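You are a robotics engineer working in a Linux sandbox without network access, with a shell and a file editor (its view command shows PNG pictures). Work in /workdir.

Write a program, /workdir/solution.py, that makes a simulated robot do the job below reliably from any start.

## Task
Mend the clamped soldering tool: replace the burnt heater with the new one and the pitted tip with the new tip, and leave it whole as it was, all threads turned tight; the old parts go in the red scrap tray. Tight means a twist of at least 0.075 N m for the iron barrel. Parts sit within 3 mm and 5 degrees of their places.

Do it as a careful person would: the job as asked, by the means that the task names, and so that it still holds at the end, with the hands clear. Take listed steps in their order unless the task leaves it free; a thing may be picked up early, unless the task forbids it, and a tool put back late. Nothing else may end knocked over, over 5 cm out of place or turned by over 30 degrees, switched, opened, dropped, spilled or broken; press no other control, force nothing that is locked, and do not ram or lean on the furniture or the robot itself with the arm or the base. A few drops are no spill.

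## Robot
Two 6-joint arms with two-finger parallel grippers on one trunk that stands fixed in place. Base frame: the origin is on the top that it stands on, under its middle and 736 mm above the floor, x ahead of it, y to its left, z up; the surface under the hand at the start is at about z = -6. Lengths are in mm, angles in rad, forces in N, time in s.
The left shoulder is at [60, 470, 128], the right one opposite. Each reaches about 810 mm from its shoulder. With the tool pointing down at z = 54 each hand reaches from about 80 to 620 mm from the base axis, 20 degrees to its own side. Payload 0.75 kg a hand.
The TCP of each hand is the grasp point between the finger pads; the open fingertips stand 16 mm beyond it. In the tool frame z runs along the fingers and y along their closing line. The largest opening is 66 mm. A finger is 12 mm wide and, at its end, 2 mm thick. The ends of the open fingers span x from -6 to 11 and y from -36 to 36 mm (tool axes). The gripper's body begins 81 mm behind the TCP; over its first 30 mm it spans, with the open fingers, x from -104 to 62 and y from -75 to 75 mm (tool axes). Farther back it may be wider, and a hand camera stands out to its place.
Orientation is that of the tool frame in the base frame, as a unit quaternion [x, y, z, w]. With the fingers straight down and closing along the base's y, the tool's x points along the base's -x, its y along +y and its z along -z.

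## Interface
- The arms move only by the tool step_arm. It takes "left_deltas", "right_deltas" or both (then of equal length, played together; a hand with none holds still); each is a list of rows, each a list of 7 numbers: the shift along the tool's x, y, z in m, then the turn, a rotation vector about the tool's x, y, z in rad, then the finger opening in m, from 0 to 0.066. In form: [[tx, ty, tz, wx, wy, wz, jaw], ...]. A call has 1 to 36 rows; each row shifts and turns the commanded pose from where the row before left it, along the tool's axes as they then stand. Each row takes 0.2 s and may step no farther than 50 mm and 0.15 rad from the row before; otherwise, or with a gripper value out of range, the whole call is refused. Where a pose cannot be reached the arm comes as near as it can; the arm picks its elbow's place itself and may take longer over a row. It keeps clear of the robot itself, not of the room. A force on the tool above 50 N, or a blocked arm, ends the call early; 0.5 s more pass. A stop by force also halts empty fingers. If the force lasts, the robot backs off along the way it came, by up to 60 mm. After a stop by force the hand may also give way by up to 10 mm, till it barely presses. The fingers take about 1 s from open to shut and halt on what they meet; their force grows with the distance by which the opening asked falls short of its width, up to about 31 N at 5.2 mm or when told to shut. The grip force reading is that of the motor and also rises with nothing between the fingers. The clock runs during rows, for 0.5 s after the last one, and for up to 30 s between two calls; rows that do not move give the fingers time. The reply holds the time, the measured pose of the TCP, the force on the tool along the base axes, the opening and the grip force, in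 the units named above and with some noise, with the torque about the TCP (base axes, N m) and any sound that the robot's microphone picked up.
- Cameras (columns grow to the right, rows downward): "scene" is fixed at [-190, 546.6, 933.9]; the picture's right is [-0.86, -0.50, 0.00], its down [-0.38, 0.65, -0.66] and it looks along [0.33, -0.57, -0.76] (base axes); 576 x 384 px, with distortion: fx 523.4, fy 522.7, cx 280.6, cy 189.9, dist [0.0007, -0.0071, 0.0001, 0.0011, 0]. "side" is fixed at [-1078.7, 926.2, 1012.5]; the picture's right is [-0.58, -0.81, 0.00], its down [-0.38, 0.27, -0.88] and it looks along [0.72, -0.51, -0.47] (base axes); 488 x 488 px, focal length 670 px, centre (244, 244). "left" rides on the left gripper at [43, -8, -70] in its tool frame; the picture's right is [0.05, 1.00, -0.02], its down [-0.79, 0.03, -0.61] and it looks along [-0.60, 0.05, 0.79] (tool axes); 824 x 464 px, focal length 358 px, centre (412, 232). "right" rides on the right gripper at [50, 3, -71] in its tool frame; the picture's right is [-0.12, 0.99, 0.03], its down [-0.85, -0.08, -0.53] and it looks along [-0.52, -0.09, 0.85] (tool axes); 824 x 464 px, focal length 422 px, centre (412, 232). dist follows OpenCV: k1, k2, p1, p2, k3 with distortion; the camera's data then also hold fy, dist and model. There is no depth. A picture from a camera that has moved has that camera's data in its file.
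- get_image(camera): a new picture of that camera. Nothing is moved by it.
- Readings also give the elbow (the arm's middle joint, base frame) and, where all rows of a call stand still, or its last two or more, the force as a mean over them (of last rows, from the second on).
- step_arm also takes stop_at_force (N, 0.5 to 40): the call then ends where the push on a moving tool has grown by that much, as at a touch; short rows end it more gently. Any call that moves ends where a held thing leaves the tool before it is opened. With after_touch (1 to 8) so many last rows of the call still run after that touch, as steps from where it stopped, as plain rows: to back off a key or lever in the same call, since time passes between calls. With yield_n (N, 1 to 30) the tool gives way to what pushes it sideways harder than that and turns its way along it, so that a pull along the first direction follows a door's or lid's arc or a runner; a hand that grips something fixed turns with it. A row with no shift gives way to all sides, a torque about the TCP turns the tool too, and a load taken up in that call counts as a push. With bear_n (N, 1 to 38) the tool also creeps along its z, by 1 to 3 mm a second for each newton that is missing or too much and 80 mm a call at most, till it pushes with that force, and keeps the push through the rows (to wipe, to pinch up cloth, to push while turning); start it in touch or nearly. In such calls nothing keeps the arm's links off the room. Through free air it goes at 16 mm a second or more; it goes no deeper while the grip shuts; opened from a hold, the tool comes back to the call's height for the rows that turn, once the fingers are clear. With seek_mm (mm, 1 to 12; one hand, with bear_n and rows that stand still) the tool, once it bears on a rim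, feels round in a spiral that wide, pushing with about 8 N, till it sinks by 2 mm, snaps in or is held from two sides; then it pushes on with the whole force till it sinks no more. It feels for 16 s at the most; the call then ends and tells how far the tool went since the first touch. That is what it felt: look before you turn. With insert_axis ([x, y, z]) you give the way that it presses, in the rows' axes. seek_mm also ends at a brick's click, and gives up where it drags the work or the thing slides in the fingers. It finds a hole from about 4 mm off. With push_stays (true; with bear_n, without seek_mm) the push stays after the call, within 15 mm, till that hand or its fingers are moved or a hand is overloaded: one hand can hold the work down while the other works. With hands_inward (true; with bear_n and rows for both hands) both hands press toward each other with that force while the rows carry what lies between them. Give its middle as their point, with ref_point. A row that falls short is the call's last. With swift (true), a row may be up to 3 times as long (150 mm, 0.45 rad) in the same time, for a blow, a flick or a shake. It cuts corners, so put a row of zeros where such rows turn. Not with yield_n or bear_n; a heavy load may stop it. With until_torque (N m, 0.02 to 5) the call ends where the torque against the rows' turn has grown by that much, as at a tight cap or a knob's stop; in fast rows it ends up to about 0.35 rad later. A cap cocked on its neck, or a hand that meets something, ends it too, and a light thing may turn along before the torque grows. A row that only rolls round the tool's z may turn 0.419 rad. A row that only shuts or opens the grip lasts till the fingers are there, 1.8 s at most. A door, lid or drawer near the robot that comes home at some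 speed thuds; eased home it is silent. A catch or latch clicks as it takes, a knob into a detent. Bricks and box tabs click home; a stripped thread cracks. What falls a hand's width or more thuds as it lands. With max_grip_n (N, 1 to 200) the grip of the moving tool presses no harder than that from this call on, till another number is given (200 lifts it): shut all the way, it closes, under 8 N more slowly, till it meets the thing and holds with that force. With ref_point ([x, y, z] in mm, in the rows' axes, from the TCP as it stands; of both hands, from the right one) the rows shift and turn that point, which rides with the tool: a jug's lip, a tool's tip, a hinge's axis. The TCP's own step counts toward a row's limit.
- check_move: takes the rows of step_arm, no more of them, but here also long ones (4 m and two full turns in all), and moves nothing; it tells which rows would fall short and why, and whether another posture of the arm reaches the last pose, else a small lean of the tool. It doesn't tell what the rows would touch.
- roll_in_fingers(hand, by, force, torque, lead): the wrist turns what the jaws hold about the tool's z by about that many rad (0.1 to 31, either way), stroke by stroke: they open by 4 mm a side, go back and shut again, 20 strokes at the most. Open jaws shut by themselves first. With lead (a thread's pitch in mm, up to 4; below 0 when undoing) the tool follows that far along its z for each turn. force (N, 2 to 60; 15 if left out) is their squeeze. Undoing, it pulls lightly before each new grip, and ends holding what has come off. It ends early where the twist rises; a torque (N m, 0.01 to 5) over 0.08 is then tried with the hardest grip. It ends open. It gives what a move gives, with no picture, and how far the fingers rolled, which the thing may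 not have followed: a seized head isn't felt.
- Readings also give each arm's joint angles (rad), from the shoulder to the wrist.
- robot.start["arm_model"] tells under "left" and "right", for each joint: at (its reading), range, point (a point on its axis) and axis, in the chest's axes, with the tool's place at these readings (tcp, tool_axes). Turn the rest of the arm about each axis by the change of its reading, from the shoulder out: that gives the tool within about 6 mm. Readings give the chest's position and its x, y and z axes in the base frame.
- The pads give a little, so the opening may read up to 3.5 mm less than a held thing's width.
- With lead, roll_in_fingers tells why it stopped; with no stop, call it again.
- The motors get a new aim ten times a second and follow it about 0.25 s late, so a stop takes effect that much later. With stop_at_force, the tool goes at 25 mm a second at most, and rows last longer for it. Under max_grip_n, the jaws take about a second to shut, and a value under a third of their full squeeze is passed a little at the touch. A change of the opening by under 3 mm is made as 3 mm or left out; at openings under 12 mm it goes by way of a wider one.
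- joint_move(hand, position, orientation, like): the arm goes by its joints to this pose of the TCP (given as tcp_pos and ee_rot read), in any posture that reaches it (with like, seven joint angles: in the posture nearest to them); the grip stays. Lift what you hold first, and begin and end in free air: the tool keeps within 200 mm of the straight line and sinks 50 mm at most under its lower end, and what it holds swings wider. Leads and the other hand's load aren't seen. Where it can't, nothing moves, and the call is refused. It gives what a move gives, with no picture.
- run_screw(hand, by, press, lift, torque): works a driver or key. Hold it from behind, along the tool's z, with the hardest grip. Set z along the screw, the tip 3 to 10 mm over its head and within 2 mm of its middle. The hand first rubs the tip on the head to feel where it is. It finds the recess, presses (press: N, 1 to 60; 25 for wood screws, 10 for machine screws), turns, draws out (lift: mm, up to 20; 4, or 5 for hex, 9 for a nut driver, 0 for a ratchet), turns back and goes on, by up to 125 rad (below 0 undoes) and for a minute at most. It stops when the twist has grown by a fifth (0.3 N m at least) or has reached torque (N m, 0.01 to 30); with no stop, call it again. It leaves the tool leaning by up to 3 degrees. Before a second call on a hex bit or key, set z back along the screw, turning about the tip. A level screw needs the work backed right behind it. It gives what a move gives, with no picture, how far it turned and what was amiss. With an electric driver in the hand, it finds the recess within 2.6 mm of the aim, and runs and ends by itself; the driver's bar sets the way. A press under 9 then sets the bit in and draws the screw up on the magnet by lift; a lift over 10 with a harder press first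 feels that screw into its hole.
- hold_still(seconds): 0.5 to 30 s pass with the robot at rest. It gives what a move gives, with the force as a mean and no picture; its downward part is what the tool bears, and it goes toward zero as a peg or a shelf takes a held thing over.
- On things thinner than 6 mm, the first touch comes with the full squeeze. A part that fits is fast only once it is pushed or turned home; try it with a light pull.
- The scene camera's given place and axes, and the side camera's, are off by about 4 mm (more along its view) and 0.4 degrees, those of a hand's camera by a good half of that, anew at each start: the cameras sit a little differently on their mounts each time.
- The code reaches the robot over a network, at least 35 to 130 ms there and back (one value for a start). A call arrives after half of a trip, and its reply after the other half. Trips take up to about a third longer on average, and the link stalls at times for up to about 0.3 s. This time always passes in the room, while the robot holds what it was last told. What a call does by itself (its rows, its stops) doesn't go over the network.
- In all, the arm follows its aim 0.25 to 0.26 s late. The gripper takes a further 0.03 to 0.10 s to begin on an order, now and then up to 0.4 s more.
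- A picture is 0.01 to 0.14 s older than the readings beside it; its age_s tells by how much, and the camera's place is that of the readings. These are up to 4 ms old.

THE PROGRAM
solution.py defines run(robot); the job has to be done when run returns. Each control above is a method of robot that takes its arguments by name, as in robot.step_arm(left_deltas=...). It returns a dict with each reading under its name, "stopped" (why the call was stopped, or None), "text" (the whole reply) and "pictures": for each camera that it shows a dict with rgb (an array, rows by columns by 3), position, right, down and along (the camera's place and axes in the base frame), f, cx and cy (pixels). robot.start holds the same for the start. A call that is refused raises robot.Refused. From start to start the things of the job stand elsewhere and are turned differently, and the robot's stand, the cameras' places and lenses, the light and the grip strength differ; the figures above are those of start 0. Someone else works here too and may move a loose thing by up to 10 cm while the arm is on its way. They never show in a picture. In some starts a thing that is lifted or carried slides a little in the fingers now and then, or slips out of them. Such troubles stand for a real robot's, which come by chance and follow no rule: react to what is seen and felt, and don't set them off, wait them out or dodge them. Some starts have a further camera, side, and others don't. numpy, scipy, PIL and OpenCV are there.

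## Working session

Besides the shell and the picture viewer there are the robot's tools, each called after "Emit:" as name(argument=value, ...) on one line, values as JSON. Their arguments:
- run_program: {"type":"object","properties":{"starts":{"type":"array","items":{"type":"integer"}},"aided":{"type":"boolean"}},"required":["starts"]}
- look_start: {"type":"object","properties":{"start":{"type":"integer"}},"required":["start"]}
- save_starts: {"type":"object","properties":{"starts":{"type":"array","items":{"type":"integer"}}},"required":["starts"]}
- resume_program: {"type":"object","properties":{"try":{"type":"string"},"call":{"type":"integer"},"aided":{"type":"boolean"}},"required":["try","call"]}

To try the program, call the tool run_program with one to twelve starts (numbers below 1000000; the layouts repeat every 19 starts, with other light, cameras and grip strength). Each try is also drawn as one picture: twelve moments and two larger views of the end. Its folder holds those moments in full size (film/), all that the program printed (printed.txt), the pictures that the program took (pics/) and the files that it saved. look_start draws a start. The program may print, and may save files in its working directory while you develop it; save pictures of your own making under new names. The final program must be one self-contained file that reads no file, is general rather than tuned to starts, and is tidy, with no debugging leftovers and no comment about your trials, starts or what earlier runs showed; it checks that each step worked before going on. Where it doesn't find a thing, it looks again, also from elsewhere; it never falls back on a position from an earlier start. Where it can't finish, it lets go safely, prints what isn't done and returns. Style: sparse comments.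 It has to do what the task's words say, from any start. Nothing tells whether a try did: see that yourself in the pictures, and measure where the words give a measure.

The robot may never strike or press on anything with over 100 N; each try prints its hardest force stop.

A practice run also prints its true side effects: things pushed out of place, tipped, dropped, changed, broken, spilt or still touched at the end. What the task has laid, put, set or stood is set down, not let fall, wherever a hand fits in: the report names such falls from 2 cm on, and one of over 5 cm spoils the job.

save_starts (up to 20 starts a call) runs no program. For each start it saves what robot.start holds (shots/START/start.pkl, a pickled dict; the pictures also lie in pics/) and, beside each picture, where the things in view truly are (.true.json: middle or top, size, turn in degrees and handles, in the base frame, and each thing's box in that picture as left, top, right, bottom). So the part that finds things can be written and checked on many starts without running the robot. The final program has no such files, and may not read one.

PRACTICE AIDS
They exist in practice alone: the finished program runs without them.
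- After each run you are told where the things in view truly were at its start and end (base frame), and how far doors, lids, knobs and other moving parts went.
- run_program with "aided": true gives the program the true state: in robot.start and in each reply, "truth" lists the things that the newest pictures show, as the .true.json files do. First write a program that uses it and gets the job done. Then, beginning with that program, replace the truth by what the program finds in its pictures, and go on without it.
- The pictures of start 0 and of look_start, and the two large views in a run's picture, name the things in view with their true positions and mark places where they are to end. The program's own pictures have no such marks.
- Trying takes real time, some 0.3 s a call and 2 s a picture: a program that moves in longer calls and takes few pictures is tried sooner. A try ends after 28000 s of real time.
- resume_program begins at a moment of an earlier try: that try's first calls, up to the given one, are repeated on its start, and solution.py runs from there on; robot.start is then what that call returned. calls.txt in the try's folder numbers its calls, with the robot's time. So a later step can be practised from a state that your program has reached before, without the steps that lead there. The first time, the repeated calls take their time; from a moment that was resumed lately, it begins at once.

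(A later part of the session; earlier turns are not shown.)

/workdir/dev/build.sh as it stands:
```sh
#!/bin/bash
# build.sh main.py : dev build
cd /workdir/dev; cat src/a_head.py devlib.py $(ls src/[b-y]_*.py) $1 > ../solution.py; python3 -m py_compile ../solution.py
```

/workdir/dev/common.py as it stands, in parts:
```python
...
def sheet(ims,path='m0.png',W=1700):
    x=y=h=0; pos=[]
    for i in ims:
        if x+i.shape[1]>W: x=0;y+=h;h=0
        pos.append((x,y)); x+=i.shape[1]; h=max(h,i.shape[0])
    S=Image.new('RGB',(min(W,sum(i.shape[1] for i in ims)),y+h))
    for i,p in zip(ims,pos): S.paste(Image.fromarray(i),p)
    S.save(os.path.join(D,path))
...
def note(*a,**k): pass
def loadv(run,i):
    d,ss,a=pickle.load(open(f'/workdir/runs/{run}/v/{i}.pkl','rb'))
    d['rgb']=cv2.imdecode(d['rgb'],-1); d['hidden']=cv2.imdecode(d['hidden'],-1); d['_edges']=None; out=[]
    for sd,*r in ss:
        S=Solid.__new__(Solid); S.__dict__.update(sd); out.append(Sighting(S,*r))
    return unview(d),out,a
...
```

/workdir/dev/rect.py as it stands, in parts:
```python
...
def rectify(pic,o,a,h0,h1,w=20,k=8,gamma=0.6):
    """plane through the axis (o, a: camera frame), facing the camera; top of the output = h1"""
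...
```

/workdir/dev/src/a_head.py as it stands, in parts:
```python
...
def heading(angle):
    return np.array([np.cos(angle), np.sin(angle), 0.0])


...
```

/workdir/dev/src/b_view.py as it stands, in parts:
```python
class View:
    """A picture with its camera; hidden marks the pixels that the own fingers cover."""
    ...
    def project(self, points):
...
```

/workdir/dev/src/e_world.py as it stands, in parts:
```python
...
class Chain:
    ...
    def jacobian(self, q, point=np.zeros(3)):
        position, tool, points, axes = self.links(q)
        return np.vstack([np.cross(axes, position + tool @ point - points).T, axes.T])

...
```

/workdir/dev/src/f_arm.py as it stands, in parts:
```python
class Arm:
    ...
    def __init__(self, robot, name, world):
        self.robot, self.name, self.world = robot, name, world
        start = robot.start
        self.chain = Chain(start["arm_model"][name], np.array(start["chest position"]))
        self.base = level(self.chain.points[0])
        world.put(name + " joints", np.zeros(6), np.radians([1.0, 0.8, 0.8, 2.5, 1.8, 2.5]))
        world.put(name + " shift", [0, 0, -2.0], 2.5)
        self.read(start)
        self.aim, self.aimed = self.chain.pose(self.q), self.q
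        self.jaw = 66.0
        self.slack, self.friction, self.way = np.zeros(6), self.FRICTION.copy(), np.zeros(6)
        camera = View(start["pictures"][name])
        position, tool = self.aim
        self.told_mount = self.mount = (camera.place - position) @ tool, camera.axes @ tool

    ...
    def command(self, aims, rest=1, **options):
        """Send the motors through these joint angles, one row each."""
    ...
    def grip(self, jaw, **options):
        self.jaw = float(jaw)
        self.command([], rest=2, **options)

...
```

```bash
cd /workdir/dev; cat common.py rect.py sv.py mont.py; ls ../runs; ls ../runs/006_start0 ../runs/006_start0/v; ls ../shots/0 ../shots/0/pics
```

```text
import pickle,glob,time,sys,os
D=os.path.dirname(os.path.abspath(__file__))
exec(''.join(open(f).read() for f in sorted(glob.glob(D+'/src/[a-y]_*.py'))))
from PIL import Image
from rect import rectify
np.set_printoptions(precision=2,suppress=True,linewidth=200)
def mount(o,p,n):
    R=Rotation.from_quat(o[n+'_ee_rot']).as_matrix(); return R.T@(p['position']-o[n+'_tcp_pos']), np.array([p['right'],p['down'],p['along']])@R
def draw(v,sights,k=2,pad=25,gamma=.6,size=None):
    im=(255*(v.rgb/255)**gamma).astype('u1'); e=cv2.morphologyEx(v.hidden,cv2.MORPH_GRADIENT,np.ones((2,2),'u1')); im[e>0]=(0,0,255)
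    U=[]
    for s in sights:
        uv,n,ok=s.outline(v,[t for t in sights if t is not s]); U.append(uv[ok&v.shows(uv)])
    A=np.vstack(U) if U else np.zeros((0,2))
    if not len(A): A=np.array([[0,0],[800,460.]])
    a=np.maximum(A.min(0)-pad,0).astype(int); b=np.minimum((A.max(0)+pad).astype(int),im.shape[1::-1])
    if size: k=min(size[0]/(b-a)[0],size[1]/(b-a)[1])
    im=cv2.resize(im[a[1]:b[1],a[0]:b[0]],None,fx=k,fy=k,interpolation=cv2.INTER_CUBIC)
    for u,c in zip(U,[(0,255,0),(255,0,255),(0,255,255),(255,0,0)]):
        for p in ((u-a+.5)*k).astype(int):
            if 0<=p[1]<im.shape[0] and 0<=p[0]<im.shape[1]: im[p[1],p[0]]=c
    return np.ascontiguousarray(im[::-1,::-1])
def sheet(ims,path='m0.png',W=1700):
    x=y=h=0; pos=[]
    for i in ims:
        if x+i.shape[1]>W: x=0;y+=h;h=0
        pos.append((x,y)); x+=i.shape[1]; h=max(h,i.shape[0])
    S=Image.new('RGB',(min(W,sum(i.shape[1] for i in ims)),y+h))
    for i,p in zip(ims,pos): S.paste(Image.fromarray(i),p)
    S.save(os.path.join(D,path))
def unview(d):
    v=View.__new__(View); v.__dict__.update(d); v.smooth=cv2.GaussianBlur(v.rgb.astype(np.float32),(0,0),0.6); return v
def tune_profile(items,profile,free,iters=4,low=-np.inf,high=np.inf,reach=1.5):
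    """items: [view, foot, axis, size]; free: list of lists of (vertex, column) that move together"""
    profile=[list(p) for p in profile]
    for it in range(iters):
        S=Solid(profile,low,high); H=np.eye(len(free))*1.; g=np.zeros(len(free)); ms=[]
        pr=np.array(profile,float)
        W=np.zeros((len(S.sides)+len(S.rims),len(pr)))
        for i,(r,h,_,_) in enumerate(S.sides):
            k=np.searchsorted(pr[:,1],h)-1; t=(h-pr[k,1])/(pr[k+1,1]-pr[k,1]); W[i,k]=1-t; W[i,k+1]=t
        for i,(r,h,_) in enumerate(S.rims): W[len(S.sides)+i,np.argmin(abs(pr[:,0]-r)+abs(pr[:,1]-h))]=1
        for item in items:
            v,foot,axis,size=item[:4]; g0=Sighting(S,foot,axis,size); basis=np.array([[1.,0,0],[0,1,0]])
            ol=lambda v,x,full=True:g0.moved(x,basis).outline(v,() if full else None)
            sd=np.array([3,3,3,.03,.03]); x,_,m=fit_edges([v],ol,np.zeros(5),sd,(1.4,1,.8)); f=g0.moved(x,basis); item[1:3]=f.foot,f.axis; ms.append(m)
            uv,n,ok=ol(v,x); ok&=v.shows(uv); off,cl=v.nearest_edges(uv,n,reach); w=ok*cl/(1+(off/reach)**2)**2
            Jp=np.column_stack([((ol(v,x+e,False)[0]-uv)*n).sum(1)/e.max() for e in np.diag(sd*1e-3)])
            P=S.contour(v.place,f.foot,f.axis,size)[0]; rad=P-f.foot; rad=unit(rad-np.outer(rad@f.axis,f.axis))
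            d=[((v.project(P+.01*size*rad)-uv)*n).sum(1)*100,((v.project(P+.01*size*f.axis)-uv)*n).sum(1)*100]
            Jm=np.column_stack([sum(W[:,k]*d[c] for k,c in grp) for grp in free])
            A=Jp.T@(Jp*w[:,None])+np.diag(sd**-2.); B=Jp.T@(Jm*w[:,None]); K=np.linalg.solve(A,B)
            H+=Jm.T@(Jm*w[:,None])-B.T@K; g+=Jm.T@(w*off)-K.T@(Jp.T@(w*off))
        dz=np.linalg.solve(H,g)
        for grp,z in zip(free,dz):
            for k,c in grp: profile[k][c]+=z
        print('%.3f'%np.mean(ms),[(round(float(r),2),round(float(h),2),s) for r,h,s in profile] if it==iters-1 else '')
    return profile
def note(*a,**k): pass
def loadv(run,i):
    d,ss,a=pickle.load(open(f'/workdir/runs/{run}/v/{i}.pkl','rb'))
    d['rgb']=cv2.imdecode(d['rgb'],-1); d['hidden']=cv2.imdecode(d['hidden'],-1); d['_edges']=None; out=[]
    for sd,*r in ss:
        S=Solid.__new__(Solid); S.__dict__.update(sd); out.append(Sighting(S,*r))
    return unview(d),out,a
def calls(run):
    out=[]
    with open(f'/workdir/runs/{run}/calls.pkl','rb') as f:
        while True:
            try: out.append(pickle.load(f))
            except EOFError: return out
import numpy as np,cv2,pickle
def rectify(pic,o,a,h0,h1,w=20,k=8,gamma=0.6):
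    """plane through the axis (o, a: camera frame), facing the camera; top of the output = h1"""
    a=a/np.linalg.norm(a); e=np.cross(a,o); e/=np.linalg.norm(e); e=-e
    H,X=np.meshgrid(np.arange(h1,h0,-1/k),np.arange(-w,w,1/k),indexing='ij')
    P=o+H[...,None]*a+X[...,None]*e
    u=(pic['f']*P[...,0]/P[...,2]+pic['cx']-.5).astype('f4'); v=(pic['f']*P[...,1]/P[...,2]+pic['cy']-.5).astype('f4')
    im=cv2.remap(pic['rgb'],u,v,cv2.INTER_CUBIC); im=(255*(im/255.)**gamma).astype('u1')
    for h in range(int(np.ceil(h0)),int(h1)):
        y=int((h1-h)*k); cv2.line(im,(0,y),(14 if h%5==0 else 5,y),(0,255,0),1)
        if h%10==0: cv2.putText(im,str(h),(16,y+4),0,0.4,(0,255,0))
    for x in range(-int(w),int(w)):
        X=int((x+w)*k); cv2.line(im,(X,0),(X,14 if x%5==0 else 5),(0,255,0),1)
    return im
from common import *
# sv.py run [WxH] idx...   (idx with f: full picture)
run=sys.argv[1]; size=(330,480); ims=[]
for a in sys.argv[2:]:
    if 'start' in a: run=a; continue
    if 'x' in a: size=tuple(map(int,a.split('x'))); continue
    v,ss,t=loadv(run,a.rstrip('fn'))
    im=draw(v,[] if 'n' in a else ss,k=1,pad=2000) if 'f' in a else draw(v,ss,size=size,pad=40)
    cv2.putText(im,a,(3,14),0,.5,(255,255,0)); ims.append(im)
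sheet(ims)
import sys
from PIL import Image, ImageDraw
# usage: mont.py out cols scale files...
out,cols,sc=sys.argv[1],int(sys.argv[2]),float(sys.argv[3]); fs=sys.argv[4:]
ims=[]
for f in fs:
    crop=None
    if ':' in f: f,c=f.split(':'); crop=tuple(map(int,c.split(',')))
    im=Image.open(f).convert('RGB')
    if crop: im=im.crop(crop)
    im=im.resize((int(im.width*sc),int(im.height*sc)),Image.BICUBIC)
    ImageDraw.Draw(im).text((2,2),f.split('/')[-1],fill=(255,255,0)); ims.append(im)
w=max(i.width for i in ims); h=max(i.height for i in ims)
W=Image.new('RGB',(w*cols,h*((len(ims)+cols-1)//cols)))
for i,im in enumerate(ims): W.paste(im,(w*(i%cols),h*(i//cols)))
W.save(out)
002_start0
003_start0
003_start8
004_start0
004_start2
004_start5
004_start8
005_start0
006_start0
../runs/006_start0:
calls.pkl
calls.txt
film
film.png
log.txt
pics
printed.txt
solution.py
v

../runs/006_start0/v:
1.pkl
10.pkl
11.pkl
12.pkl
13.pkl
14.pkl
15.pkl
16.pkl
17.pkl
18.pkl
19.pkl
2.pkl
20.pkl
21.pkl
22.pkl
23.pkl
24.pkl
3.pkl
4.pkl
5.pkl
6.pkl
7.pkl
8.pkl
9.pkl
../shots/0:
pics
start.pkl

../shots/0/pics:
000_left.json
000_left.png
000_left.true.json
000_right.json
000_right.png
000_right.true.json
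000_scene.json
000_scene.png
000_scene.true.json
000_side.json
000_side.png
000_side.true.json
```

```bash
cd /workdir/dev; rm -f t4.pkl t5.pkl; python3 sv.py 006_start0 20fn 22fn 23fn 24fn || rm m0.png; cat ../runs/006_start0/log.txt | tail -30 | cut -c1-300; cat ../shots/0/pics/000_scene.true.json | python3 -c "
import json,sys
for t in json.load(sys.stdin) if True else []: print(t)" | cut -c1-330
```

```text
#55 64s sight left iron 0.59 [ 0.48 -2.15 -0.98] [ 0.09 -0.12] [0.21 0.39 1.27] 0.998  [v14]
#55 64s truth ('iron barrel', [164.0, -38.0, 185.0], 0, -107.0, [145.0, 224.0]) 
#59 70s settle right 1 [-0.38 -0.09  0.72  0.29 -0.22  0.04] 
#61 73s stroke 2 24.3 [-1.8  -4.5   3.9   0.37 -0.06 -0.06] [-0.5   0.61 -0.11] 
#62 74s tug 0.345 [ -1.7   -5.5  -26.2    0.55  -0.03   0.01] 
#63 74s sight left iron 0.59 [ 0.55 -2.23 -1.  ] [-0.06 -0.2 ] [0.18 0.35 1.22] 0.998  [v15]
#63 74s truth ('iron barrel', [164.0, -38.0, 186.0], 0, 64.0, [146.0, 225.0]) 
#68 81s settle right 2 [-0.69  0.12  1.12  0.18 -0.1   0.15] 
#70 85s stroke 3 24.0 [-0.1   4.5   1.2   0.19  0.02 -0.01] [-0.51  0.49  0.42] 
#71 86s tug 0.272 [ -2.2   -7.3  -25.5    0.52   0.03   0.06] 
#72 86s sight left iron 0.59 [ 0.58 -1.92 -0.99] [ 0.02 -0.21] [0.16 0.31 1.19] 0.998  [v16]
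#72 86s truth ('iron barrel', [164.0, -38.0, 186.0], 0, -124.0, [147.0, 226.0]) 
#76 92s settle right 1 [-0.7   0.21  0.01 -0.03  0.15  0.15] 
#78 96s stroke 4 24.3 [ 0.1   0.4   3.9   0.23 -0.02 -0.02] [-0.58  0.41  0.87] 
#79 97s tug 0.246 [ -0.5   -1.2  -26.5    0.31   0.09   0.  ] 
#80 97s sight left iron 0.61 [ 0.51 -1.73 -0.88] [ 0.17 -0.21] [0.14 0.29 1.16] 0.998  [v17]
#80 97s truth ('iron barrel', [164.0, -38.0, 187.0], 0, 48.0, [148.0, 227.0]) 
#83 102s settle right 0 [ 0.38 -0.59 -1.09 -0.14  0.15 -0.65] 
#85 105s stroke 5 24.3 [ 1.2   2.4   4.6  -0.13  0.02  0.  ] [0.22 0.3  1.81] 
#86 107s tug 8.095 [ 2.3   8.9   0.6  -0.25  0.13  0.01] 
#87 107s sight left iron 0.61 [ 0.43 -1.37 -0.57] [0.05 0.6 ] [0.13 0.28 1.14] 0.998  [v18]
#87 107s truth ('iron barrel', [164.0, -37.0, 196.0], 0, -140.0, [157.0, 235.0]) 
#89 110s sight left iron 0.69 [ 0.42 -1.56 -0.9 ] [0.06 0.05] [0.12 0.26 1.12] 0.998  [v19]
#89 110s truth ('new tip', [68.0, 155.0, 39.0], 0, -178.0, [15.0, 63.0]) ('new heater', [109.0, 210.0, 42.0], 0, -128.0, [6.0, 78.0]) ('iron barrel', [164.0, -38.0, 232.0], 0, -140.0, [193.0, 272.0]) ('pitted tip', [164.0, -38.0, 214.0], 0, -92.0, [190.0, 238.0]) ('burnt heater', [164.0, -38.0, 181.
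#91 113s sight left iron 0.69 [ 0.46 -1.8  -1.01] [ 0.09 -0.22] [0.12 0.25 1.1 ] 0.998  [v20]
#91 113s truth ('new tip', [68.0, 155.0, 39.0], 0, -178.0, [15.0, 63.0]) ('new heater', [109.0, 210.0, 42.0], 0, -128.0, [6.0, 78.0]) ('iron barrel', [164.0, -37.0, 294.0], 0, -141.0, [254.0, 333.0]) ('pitted tip', [164.0, -38.0, 214.0], 0, -92.0, [190.0, 238.0]) ('burnt heater', [164.0, -38.0, 181.
#92 113s sight right iron 0.66 [0.81 0.6  4.97] [ 0.2 -0.4] [8.04 7.65 7.59] 0.998  [v21]
#95 118s sight left iron 0.73 [-1.41  1.83  0.89] [-0.15  0.69] [1.92 2.81 2.09] 0.998  [v22]
#97 120s sight left iron 0.66 [-1.41  2.28  2.29] [-0.24  0.53] [2.18 3.22 3.05] 0.996  [v23]
#99 121s sight left iron 0.72 [0.19 0.76 0.17] [-0.16  0.7 ] [1.79 3.13 2.4 ] 0.995  [v24]
time_s
things
```

View /workdir/dev/m0.png

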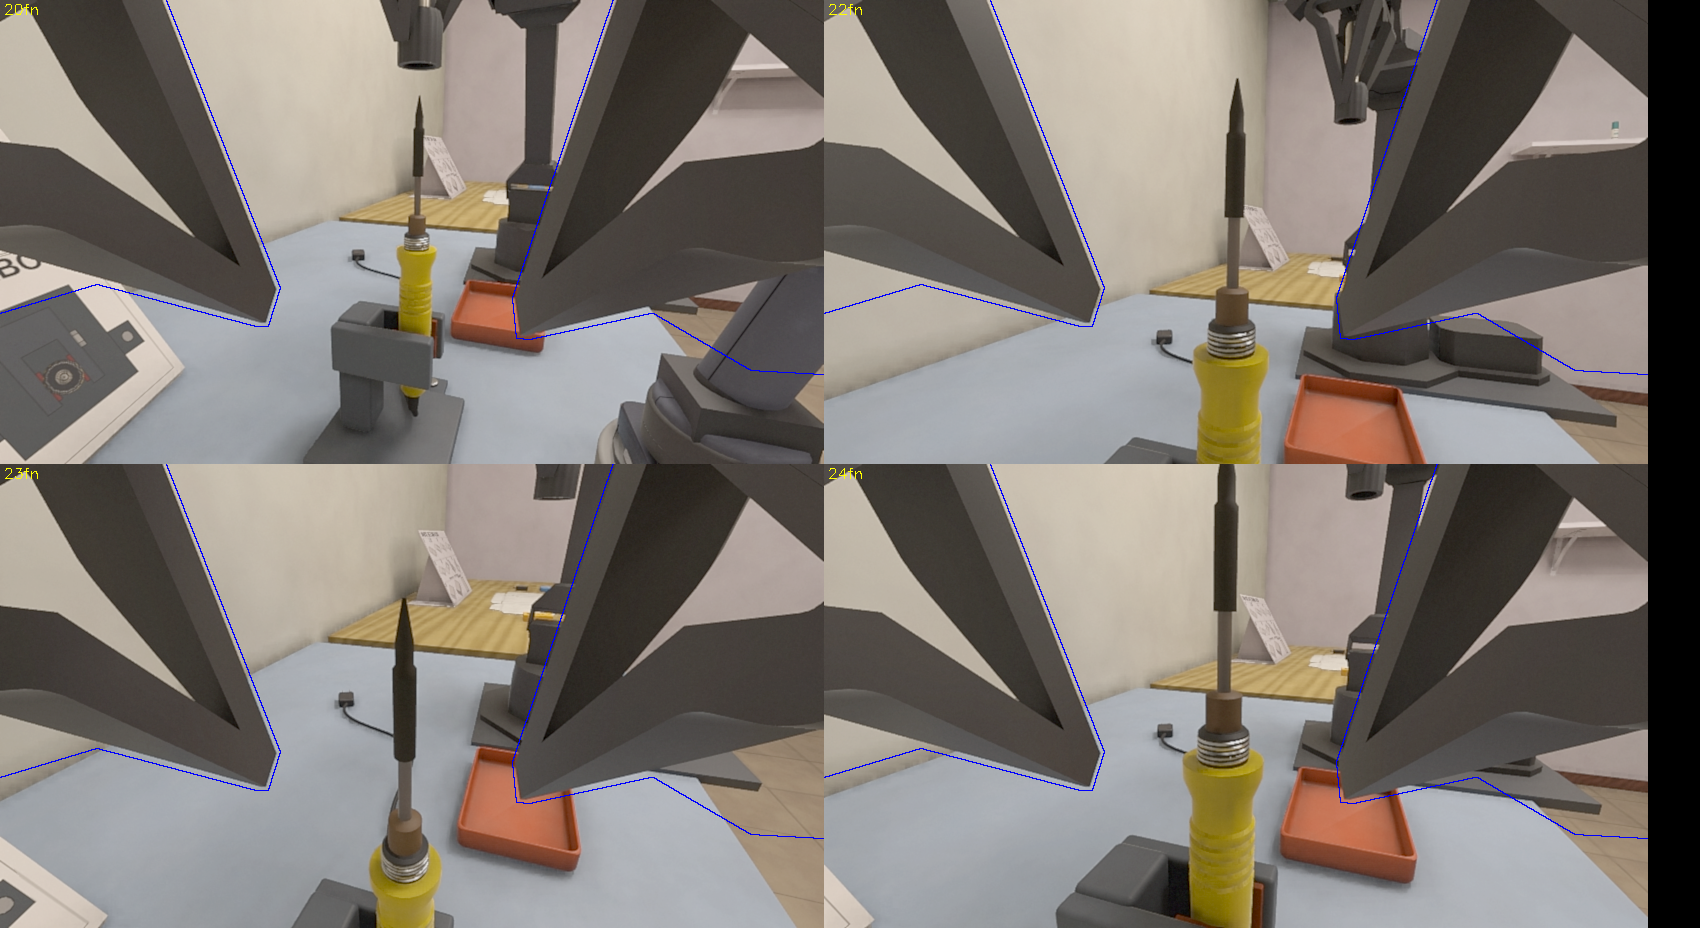

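View /workdir/start0/pics/000_scene.png

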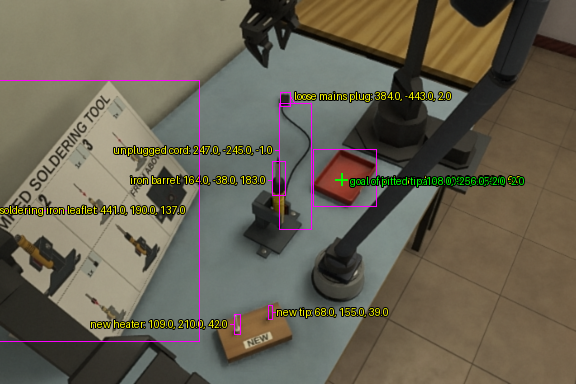

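```bash
cd /workdir/dev; cat >> common.py <<'E'
def rect(v,foot,axis,size,h0,h1,w=20,k=8,gamma=.6):
    pic={'rgb':v.rgb,'f':v.focal[0],'cx':v.centre[0]+.5,'cy':v.centre[1]+.5}
    return rectify(pic,v.axes@(foot-v.place)/size,v.axes@axis,h0,h1,w,k,gamma)
E
cat > t8.py <<'E'
from common import *
ims=[]
for i in (22,23,24,20):
    v,ss,t=loadv('006_start0',i); s=ss[0]
    print(v.place-s.foot)
    ims.append(rect(v,s.foot,s.axis,s.size,-10,100 if i!=20 else 100,20,8))
ims.append(rect(v,s.foot,s.axis,s.size,90,200,20,8))
sheet(ims)
E
python3 t8.py || rm m0.png
```

```text
[-32.13 120.03  45.67]
[-26.    87.62 107.87]
[-31.18 103.77  45.71]
[-56.8  223.11  66.06]
```

View /workdir/dev/m0.png

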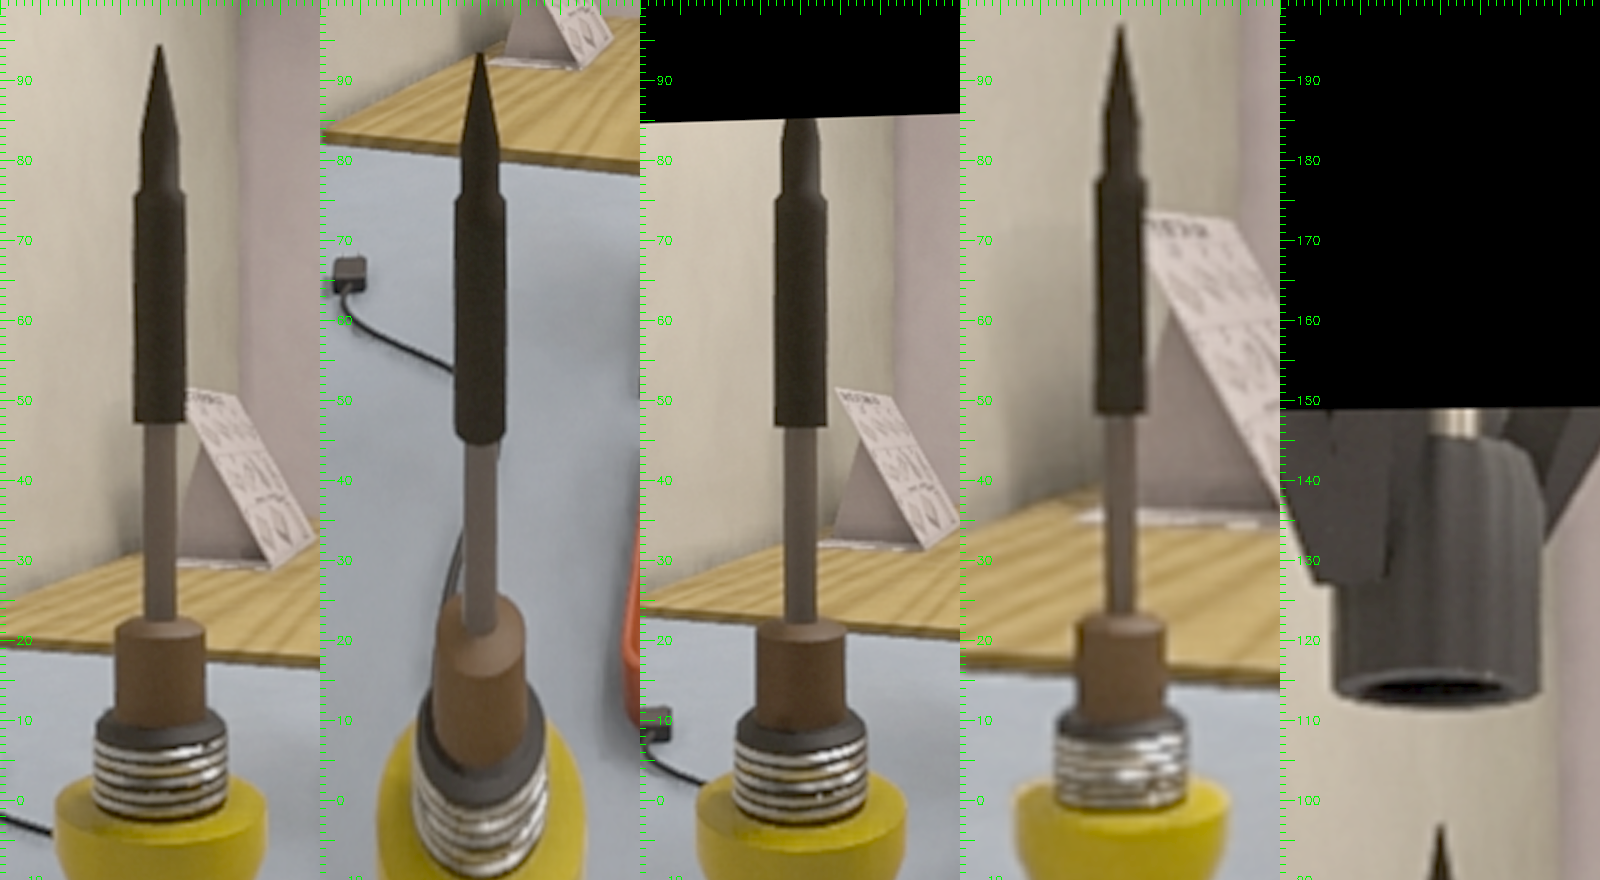

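```bash
cd /workdir/dev; cat >> common.py <<'E'
import json
def truth(n):
    T={}
    for f in sorted(glob.glob(f'/workdir/shots/{n}/pics/*.true.json')):
        for t in json.load(open(f))['things']: T[t['name']]=t
    return T
def start(n): return pickle.load(open(f'/workdir/shots/{n}/start.pkl','rb'))
E
cat > t9.py <<'E'
from common import *
for k,t in truth(0).items(): print(str(t)[:260])
s=start(0); print(s['arm_model']['left'])
ims=[]
for n in range(19):
    s=start(n); T=truth(n); v=View(s['pictures']['scene'])
    X,Y=np.meshgrid(np.arange(620,-200,-4.),np.arange(680,-680,-4.),indexing='ij')
    uv=v.project(np.stack([X,Y,0*X-5],-1)).astype('f4'); im=cv2.remap(v.rgb,uv,None,cv2.INTER_LINEAR); im=(255*(im/255)**.7).astype('u1')
    px=lambda p:(int((680-p[1])/4),int((620-p[0])/4))
    for k,t in T.items():
        if 'centre' not in t: continue
        if 'leaflet' in k:
            a=np.radians(t['yaw']); c=np.array(t['centre']); sz=t['size']
            P=[c+heading(a)*sz[0]/2*i+heading(a+np.pi/2)*sz[1]/2*j for i,j in ((1,1),(1,-1),(-1,-1),(-1,1))]
            cv2.polylines(im,[np.array([px(p) for p in P])],True,(255,0,255))
        if k in('iron barrel','new heater','new tip'): cv2.circle(im,px(t['centre']),3,{'iron barrel':(255,255,0),'new heater':(255,255,255),'new tip':(0,255,255)}[k],-1)
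    for a in('left','right'): cv2.circle(im,px(s['arm_model'][a]['point'][0]),5,(0,255,0),-1)
    cv2.putText(im,str(n),(3,14),0,.5,(255,255,0)); ims.append(im)
sheet(ims)
E
python3 t9.py || rm m0.png
```

```text
{'name': 'new tip', 'centre': [68.0, 155.0, 39.0], 'size': [8.0, 8.0, 48.0], 'yaw': -178.0, 'tilt': 0, 'foot_top_z': [15.0, 63.0], 'box': [227, 324, 230, 340]}
{'name': 'new heater', 'centre': [109.0, 210.0, 42.0], 'size': [12.0, 12.0, 72.0], 'yaw': -128.0, 'tilt': 0, 'foot_top_z': [6.0, 78.0], 'box': [199, 318, 203, 341]}
{'name': 'iron barrel', 'centre': [164.0, -38.0, 183.0], 'size': [26.0, 26.0, 79.0], 'yaw': -92.0, 'tilt': 0, 'foot_top_z': [144.0, 223.0], 'box': [262, 232, 272, 261]}
{'name': 'red scrap tray', 'centre': [108.0, -256.0, 6.0], 'size': [139.0, 103.0, 24.0], 'yaw': -92.0, 'tilt': 0, 'foot_top_z': [-6.0, 18.0], 'box': [309, 270, 368, 305]}
{'name': 'unplugged cord', 'centre': [247.0, -245.0, -1.0], 'corners': [[373.0, -421.0, 2.0], [164.0, -38.0, 22.0], [163.0, -39.0, 16.0], [373.0, -421.0, 2.0]], 'top_z': 22.0, 'box': [266, 252, 328, 301]}
{'name': 'soldering iron leaflet', 'centre': [441.0, 190.0, 137.0], 'size': [453.0, 208.0, 286.0], 'yaw': -76.0, 'tilt': 0, 'foot_top_z': [-6.0, 280.0], 'box': [56, 169, 225, 330]}
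{'name': 'loose mains plug', 'centre': [384.0, -443.0, 2.0], 'size': [50.0, 26.0, 16.0], 'yaw': -65.0, 'tilt': 0, 'foot_top_z': [-6.0, 10.0]}
{'at': [0.00262, -0.33737, 0.0, 1.58895, -0.00192, 1.89962, 0.00349], 'range': [[-3.05433, 3.05433], [-1.81514, 1.22173], [0.0, 0.0], [0.03491, 3.10669], [-3.05433, 3.05433], [-1.8326, 2.19911], [-3.05433, 3.05433]], 'point': [[60.0, 470.0, -48.0], [60.0, 470.0, 0.0], [60.0, 470.0, 0.0], [16.9, 470.1, 302.8], [206.8, 469.6, 365.6], [301.7, 469.4, 397.0], [300.7, 469.6, 292.3]], 'axis': [[0.0, 0.0, -1.0], [0.0026, 1.0, 0.0], [0.0, 0.0, 0.0], [0.0026, 1.0, 0.0], [-0.9494, 0.0024, -0.3139], [0.0019, 1.0, 0.0019], [0.0095, -0.0019, 1.0]], 'slides': [False, False, False, False, False, False, False], 'tcp': [299.9, 469.8, 197.3], 'tool_axes': [[-1.0, -0.0023, 0.0087], [-0.0023, 1.0, 0.0019], [-0.0088, 0.0019, -1.0]]}
```

View /workdir/dev/m0.png

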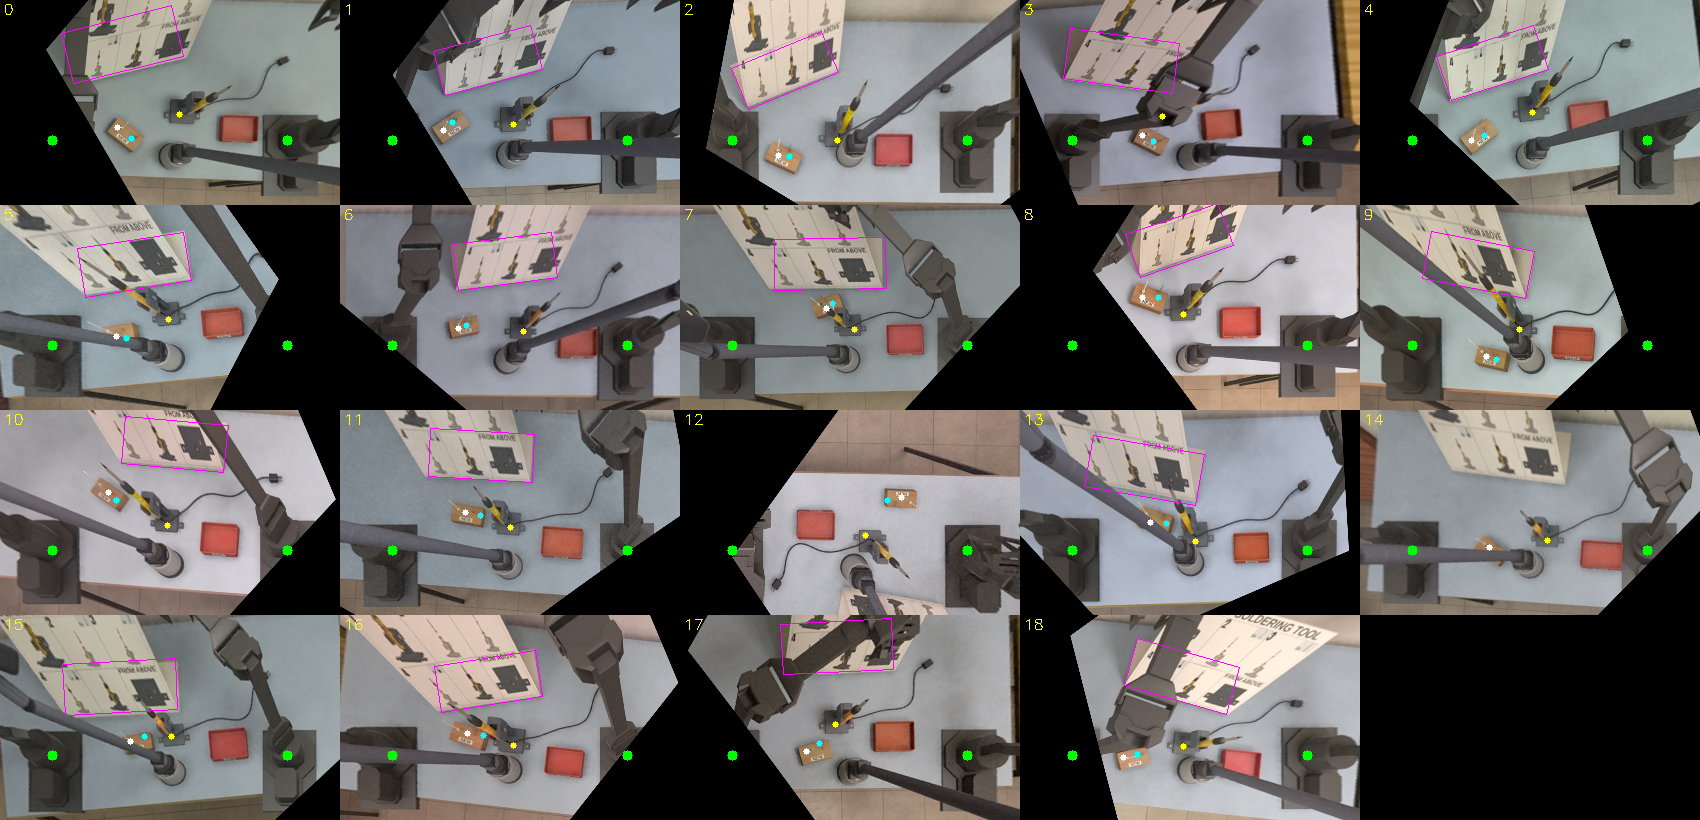

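```bash
cd /workdir/dev; sed -n '1,/o.sight(.iron., WHOLE); a.sight/p' x1.py > x2.py; cat >> x2.py <<'E'
    q0 = a.q + a.slack
    for j, d in enumerate((0.03, 0.02, 0.02, 0.04, 0.04, 0.05)):
        for k in (1, 2, 1, 0, -1, -2, -1, 0):
            if a.command([q0 + np.eye(6)[j] * d * k], rest=3): return
            J = a.chain.jacobian(a.q); J[:3] /= 1000
            note('K', j, k, 1000 * (a.aimed - a.q), -J.T @ a.wrench, a.wrench, 1000 * (a.q - q0))
    a.grip(50)
E
./build.sh x2.py
```

```text
(no output)
```

Emit:
run_program(starts=[0,8], aided=true)

```text
start 0: the program ran to its end; ended at 109 s after 84 calls; force stops 0; side effects: the hand isn't clear of iron barrel; picture: runs/007_start0/film.png
truly, at the start (base frame, mm): new tip middle [68.0, 155.0, 39.0], turned -178.0 degrees; new heater middle [109.0, 210.0, 42.0], turned -128.0 degrees; iron barrel middle [164.0, -38.0, 183.0], turned -92.0 degrees; red scrap tray top [108.0, -256.0, -2.0], turned -92.0 degrees; unplugged cord middle [247.0, -245.0, -1.0]; red scrap tray middle [108.0, -256.0, 6.0], turned -92.0 degrees; soldering iron leaflet middle [441.0, 190.0, 137.0], turned -76.0 degrees; loose mains plug middle [384.0, -443.0, 2.0], turned -65.0 degrees
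truly, at the end (base frame, mm): new tip middle [68.0, 155.0, 39.0], turned -178.0 degrees; new heater middle [109.0, 210.0, 42.0], turned -128.0 degrees; iron barrel middle [164.0, -38.0, 183.0], turned -88.0 degrees; pitted tip middle [164.0, -38.0, 214.0], turned -92.0 degrees; red scrap tray top [108.0, -256.0, -2.0], turned -92.0 degrees; spares block middle [84.0, 192.0, 11.0], turned -128.0 degrees; unplugged cord middle [247.0, -245.0, -1.0]; red scrap tray middle [108.0, -256.0, 6.0], turned -92.0 degrees; soldering iron leaflet middle [441.0, 190.0, 137.0], turned -76.0 degrees

start 8: the program ran to its end; ended at 80 s after 65 calls; force stops 0; side effects: iron barrel is still touched; picture: runs/007_start8/film.png
truly, at the start (base frame, mm): new tip middle [251.0, 127.0, 41.0], turned 136.0 degrees; new heater middle [252.0, 191.0, 43.0], turned -110.0 degrees; iron barrel middle [184.0, 27.0, 185.0], turned -89.0 degrees; pitted tip middle [184.0, 27.0, 217.0], turned -89.0 degrees; red scrap tray top [137.0, -193.0, -1.0], turned -89.0 degrees; spares block middle [233.0, 166.0, 12.0], turned -110.0 degrees; unplugged cord middle [294.0, -168.0, 0.0]; soldering iron leaflet middle [479.0, 43.0, 119.0], turned -71.0 degrees; red scrap tray middle [137.0, -193.0, 6.0], turned -89.0 degrees; loose mains plug middle [384.0, -403.0, 3.0], turned -90.0 degrees
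truly, at the end (base frame, mm): new tip middle [251.0, 127.0, 41.0], turned 136.0 degrees; new heater middle [252.0, 191.0, 43.0], turned -110.0 degrees; iron barrel middle [184.0, 27.0, 186.0], turned -83.0 degrees; pitted tip middle [184.0, 27.0, 217.0], turned -89.0 degrees; red scrap tray top [137.0, -193.0, -1.0], turned -89.0 degrees; red scrap tray middle [137.0, -193.0, 6.0], turned -89.0 degrees; spares block middle [233.0, 166.0, 12.0], turned -110.0 degrees; unplugged cord middle [294.0, -168.0, 0.0]; soldering iron leaflet middle [479.0, 43.0, 119.0], turned -71.0 degrees; loose mains plug middle [384.0, -403.0, 3.0], turned -90.0 degrees
```

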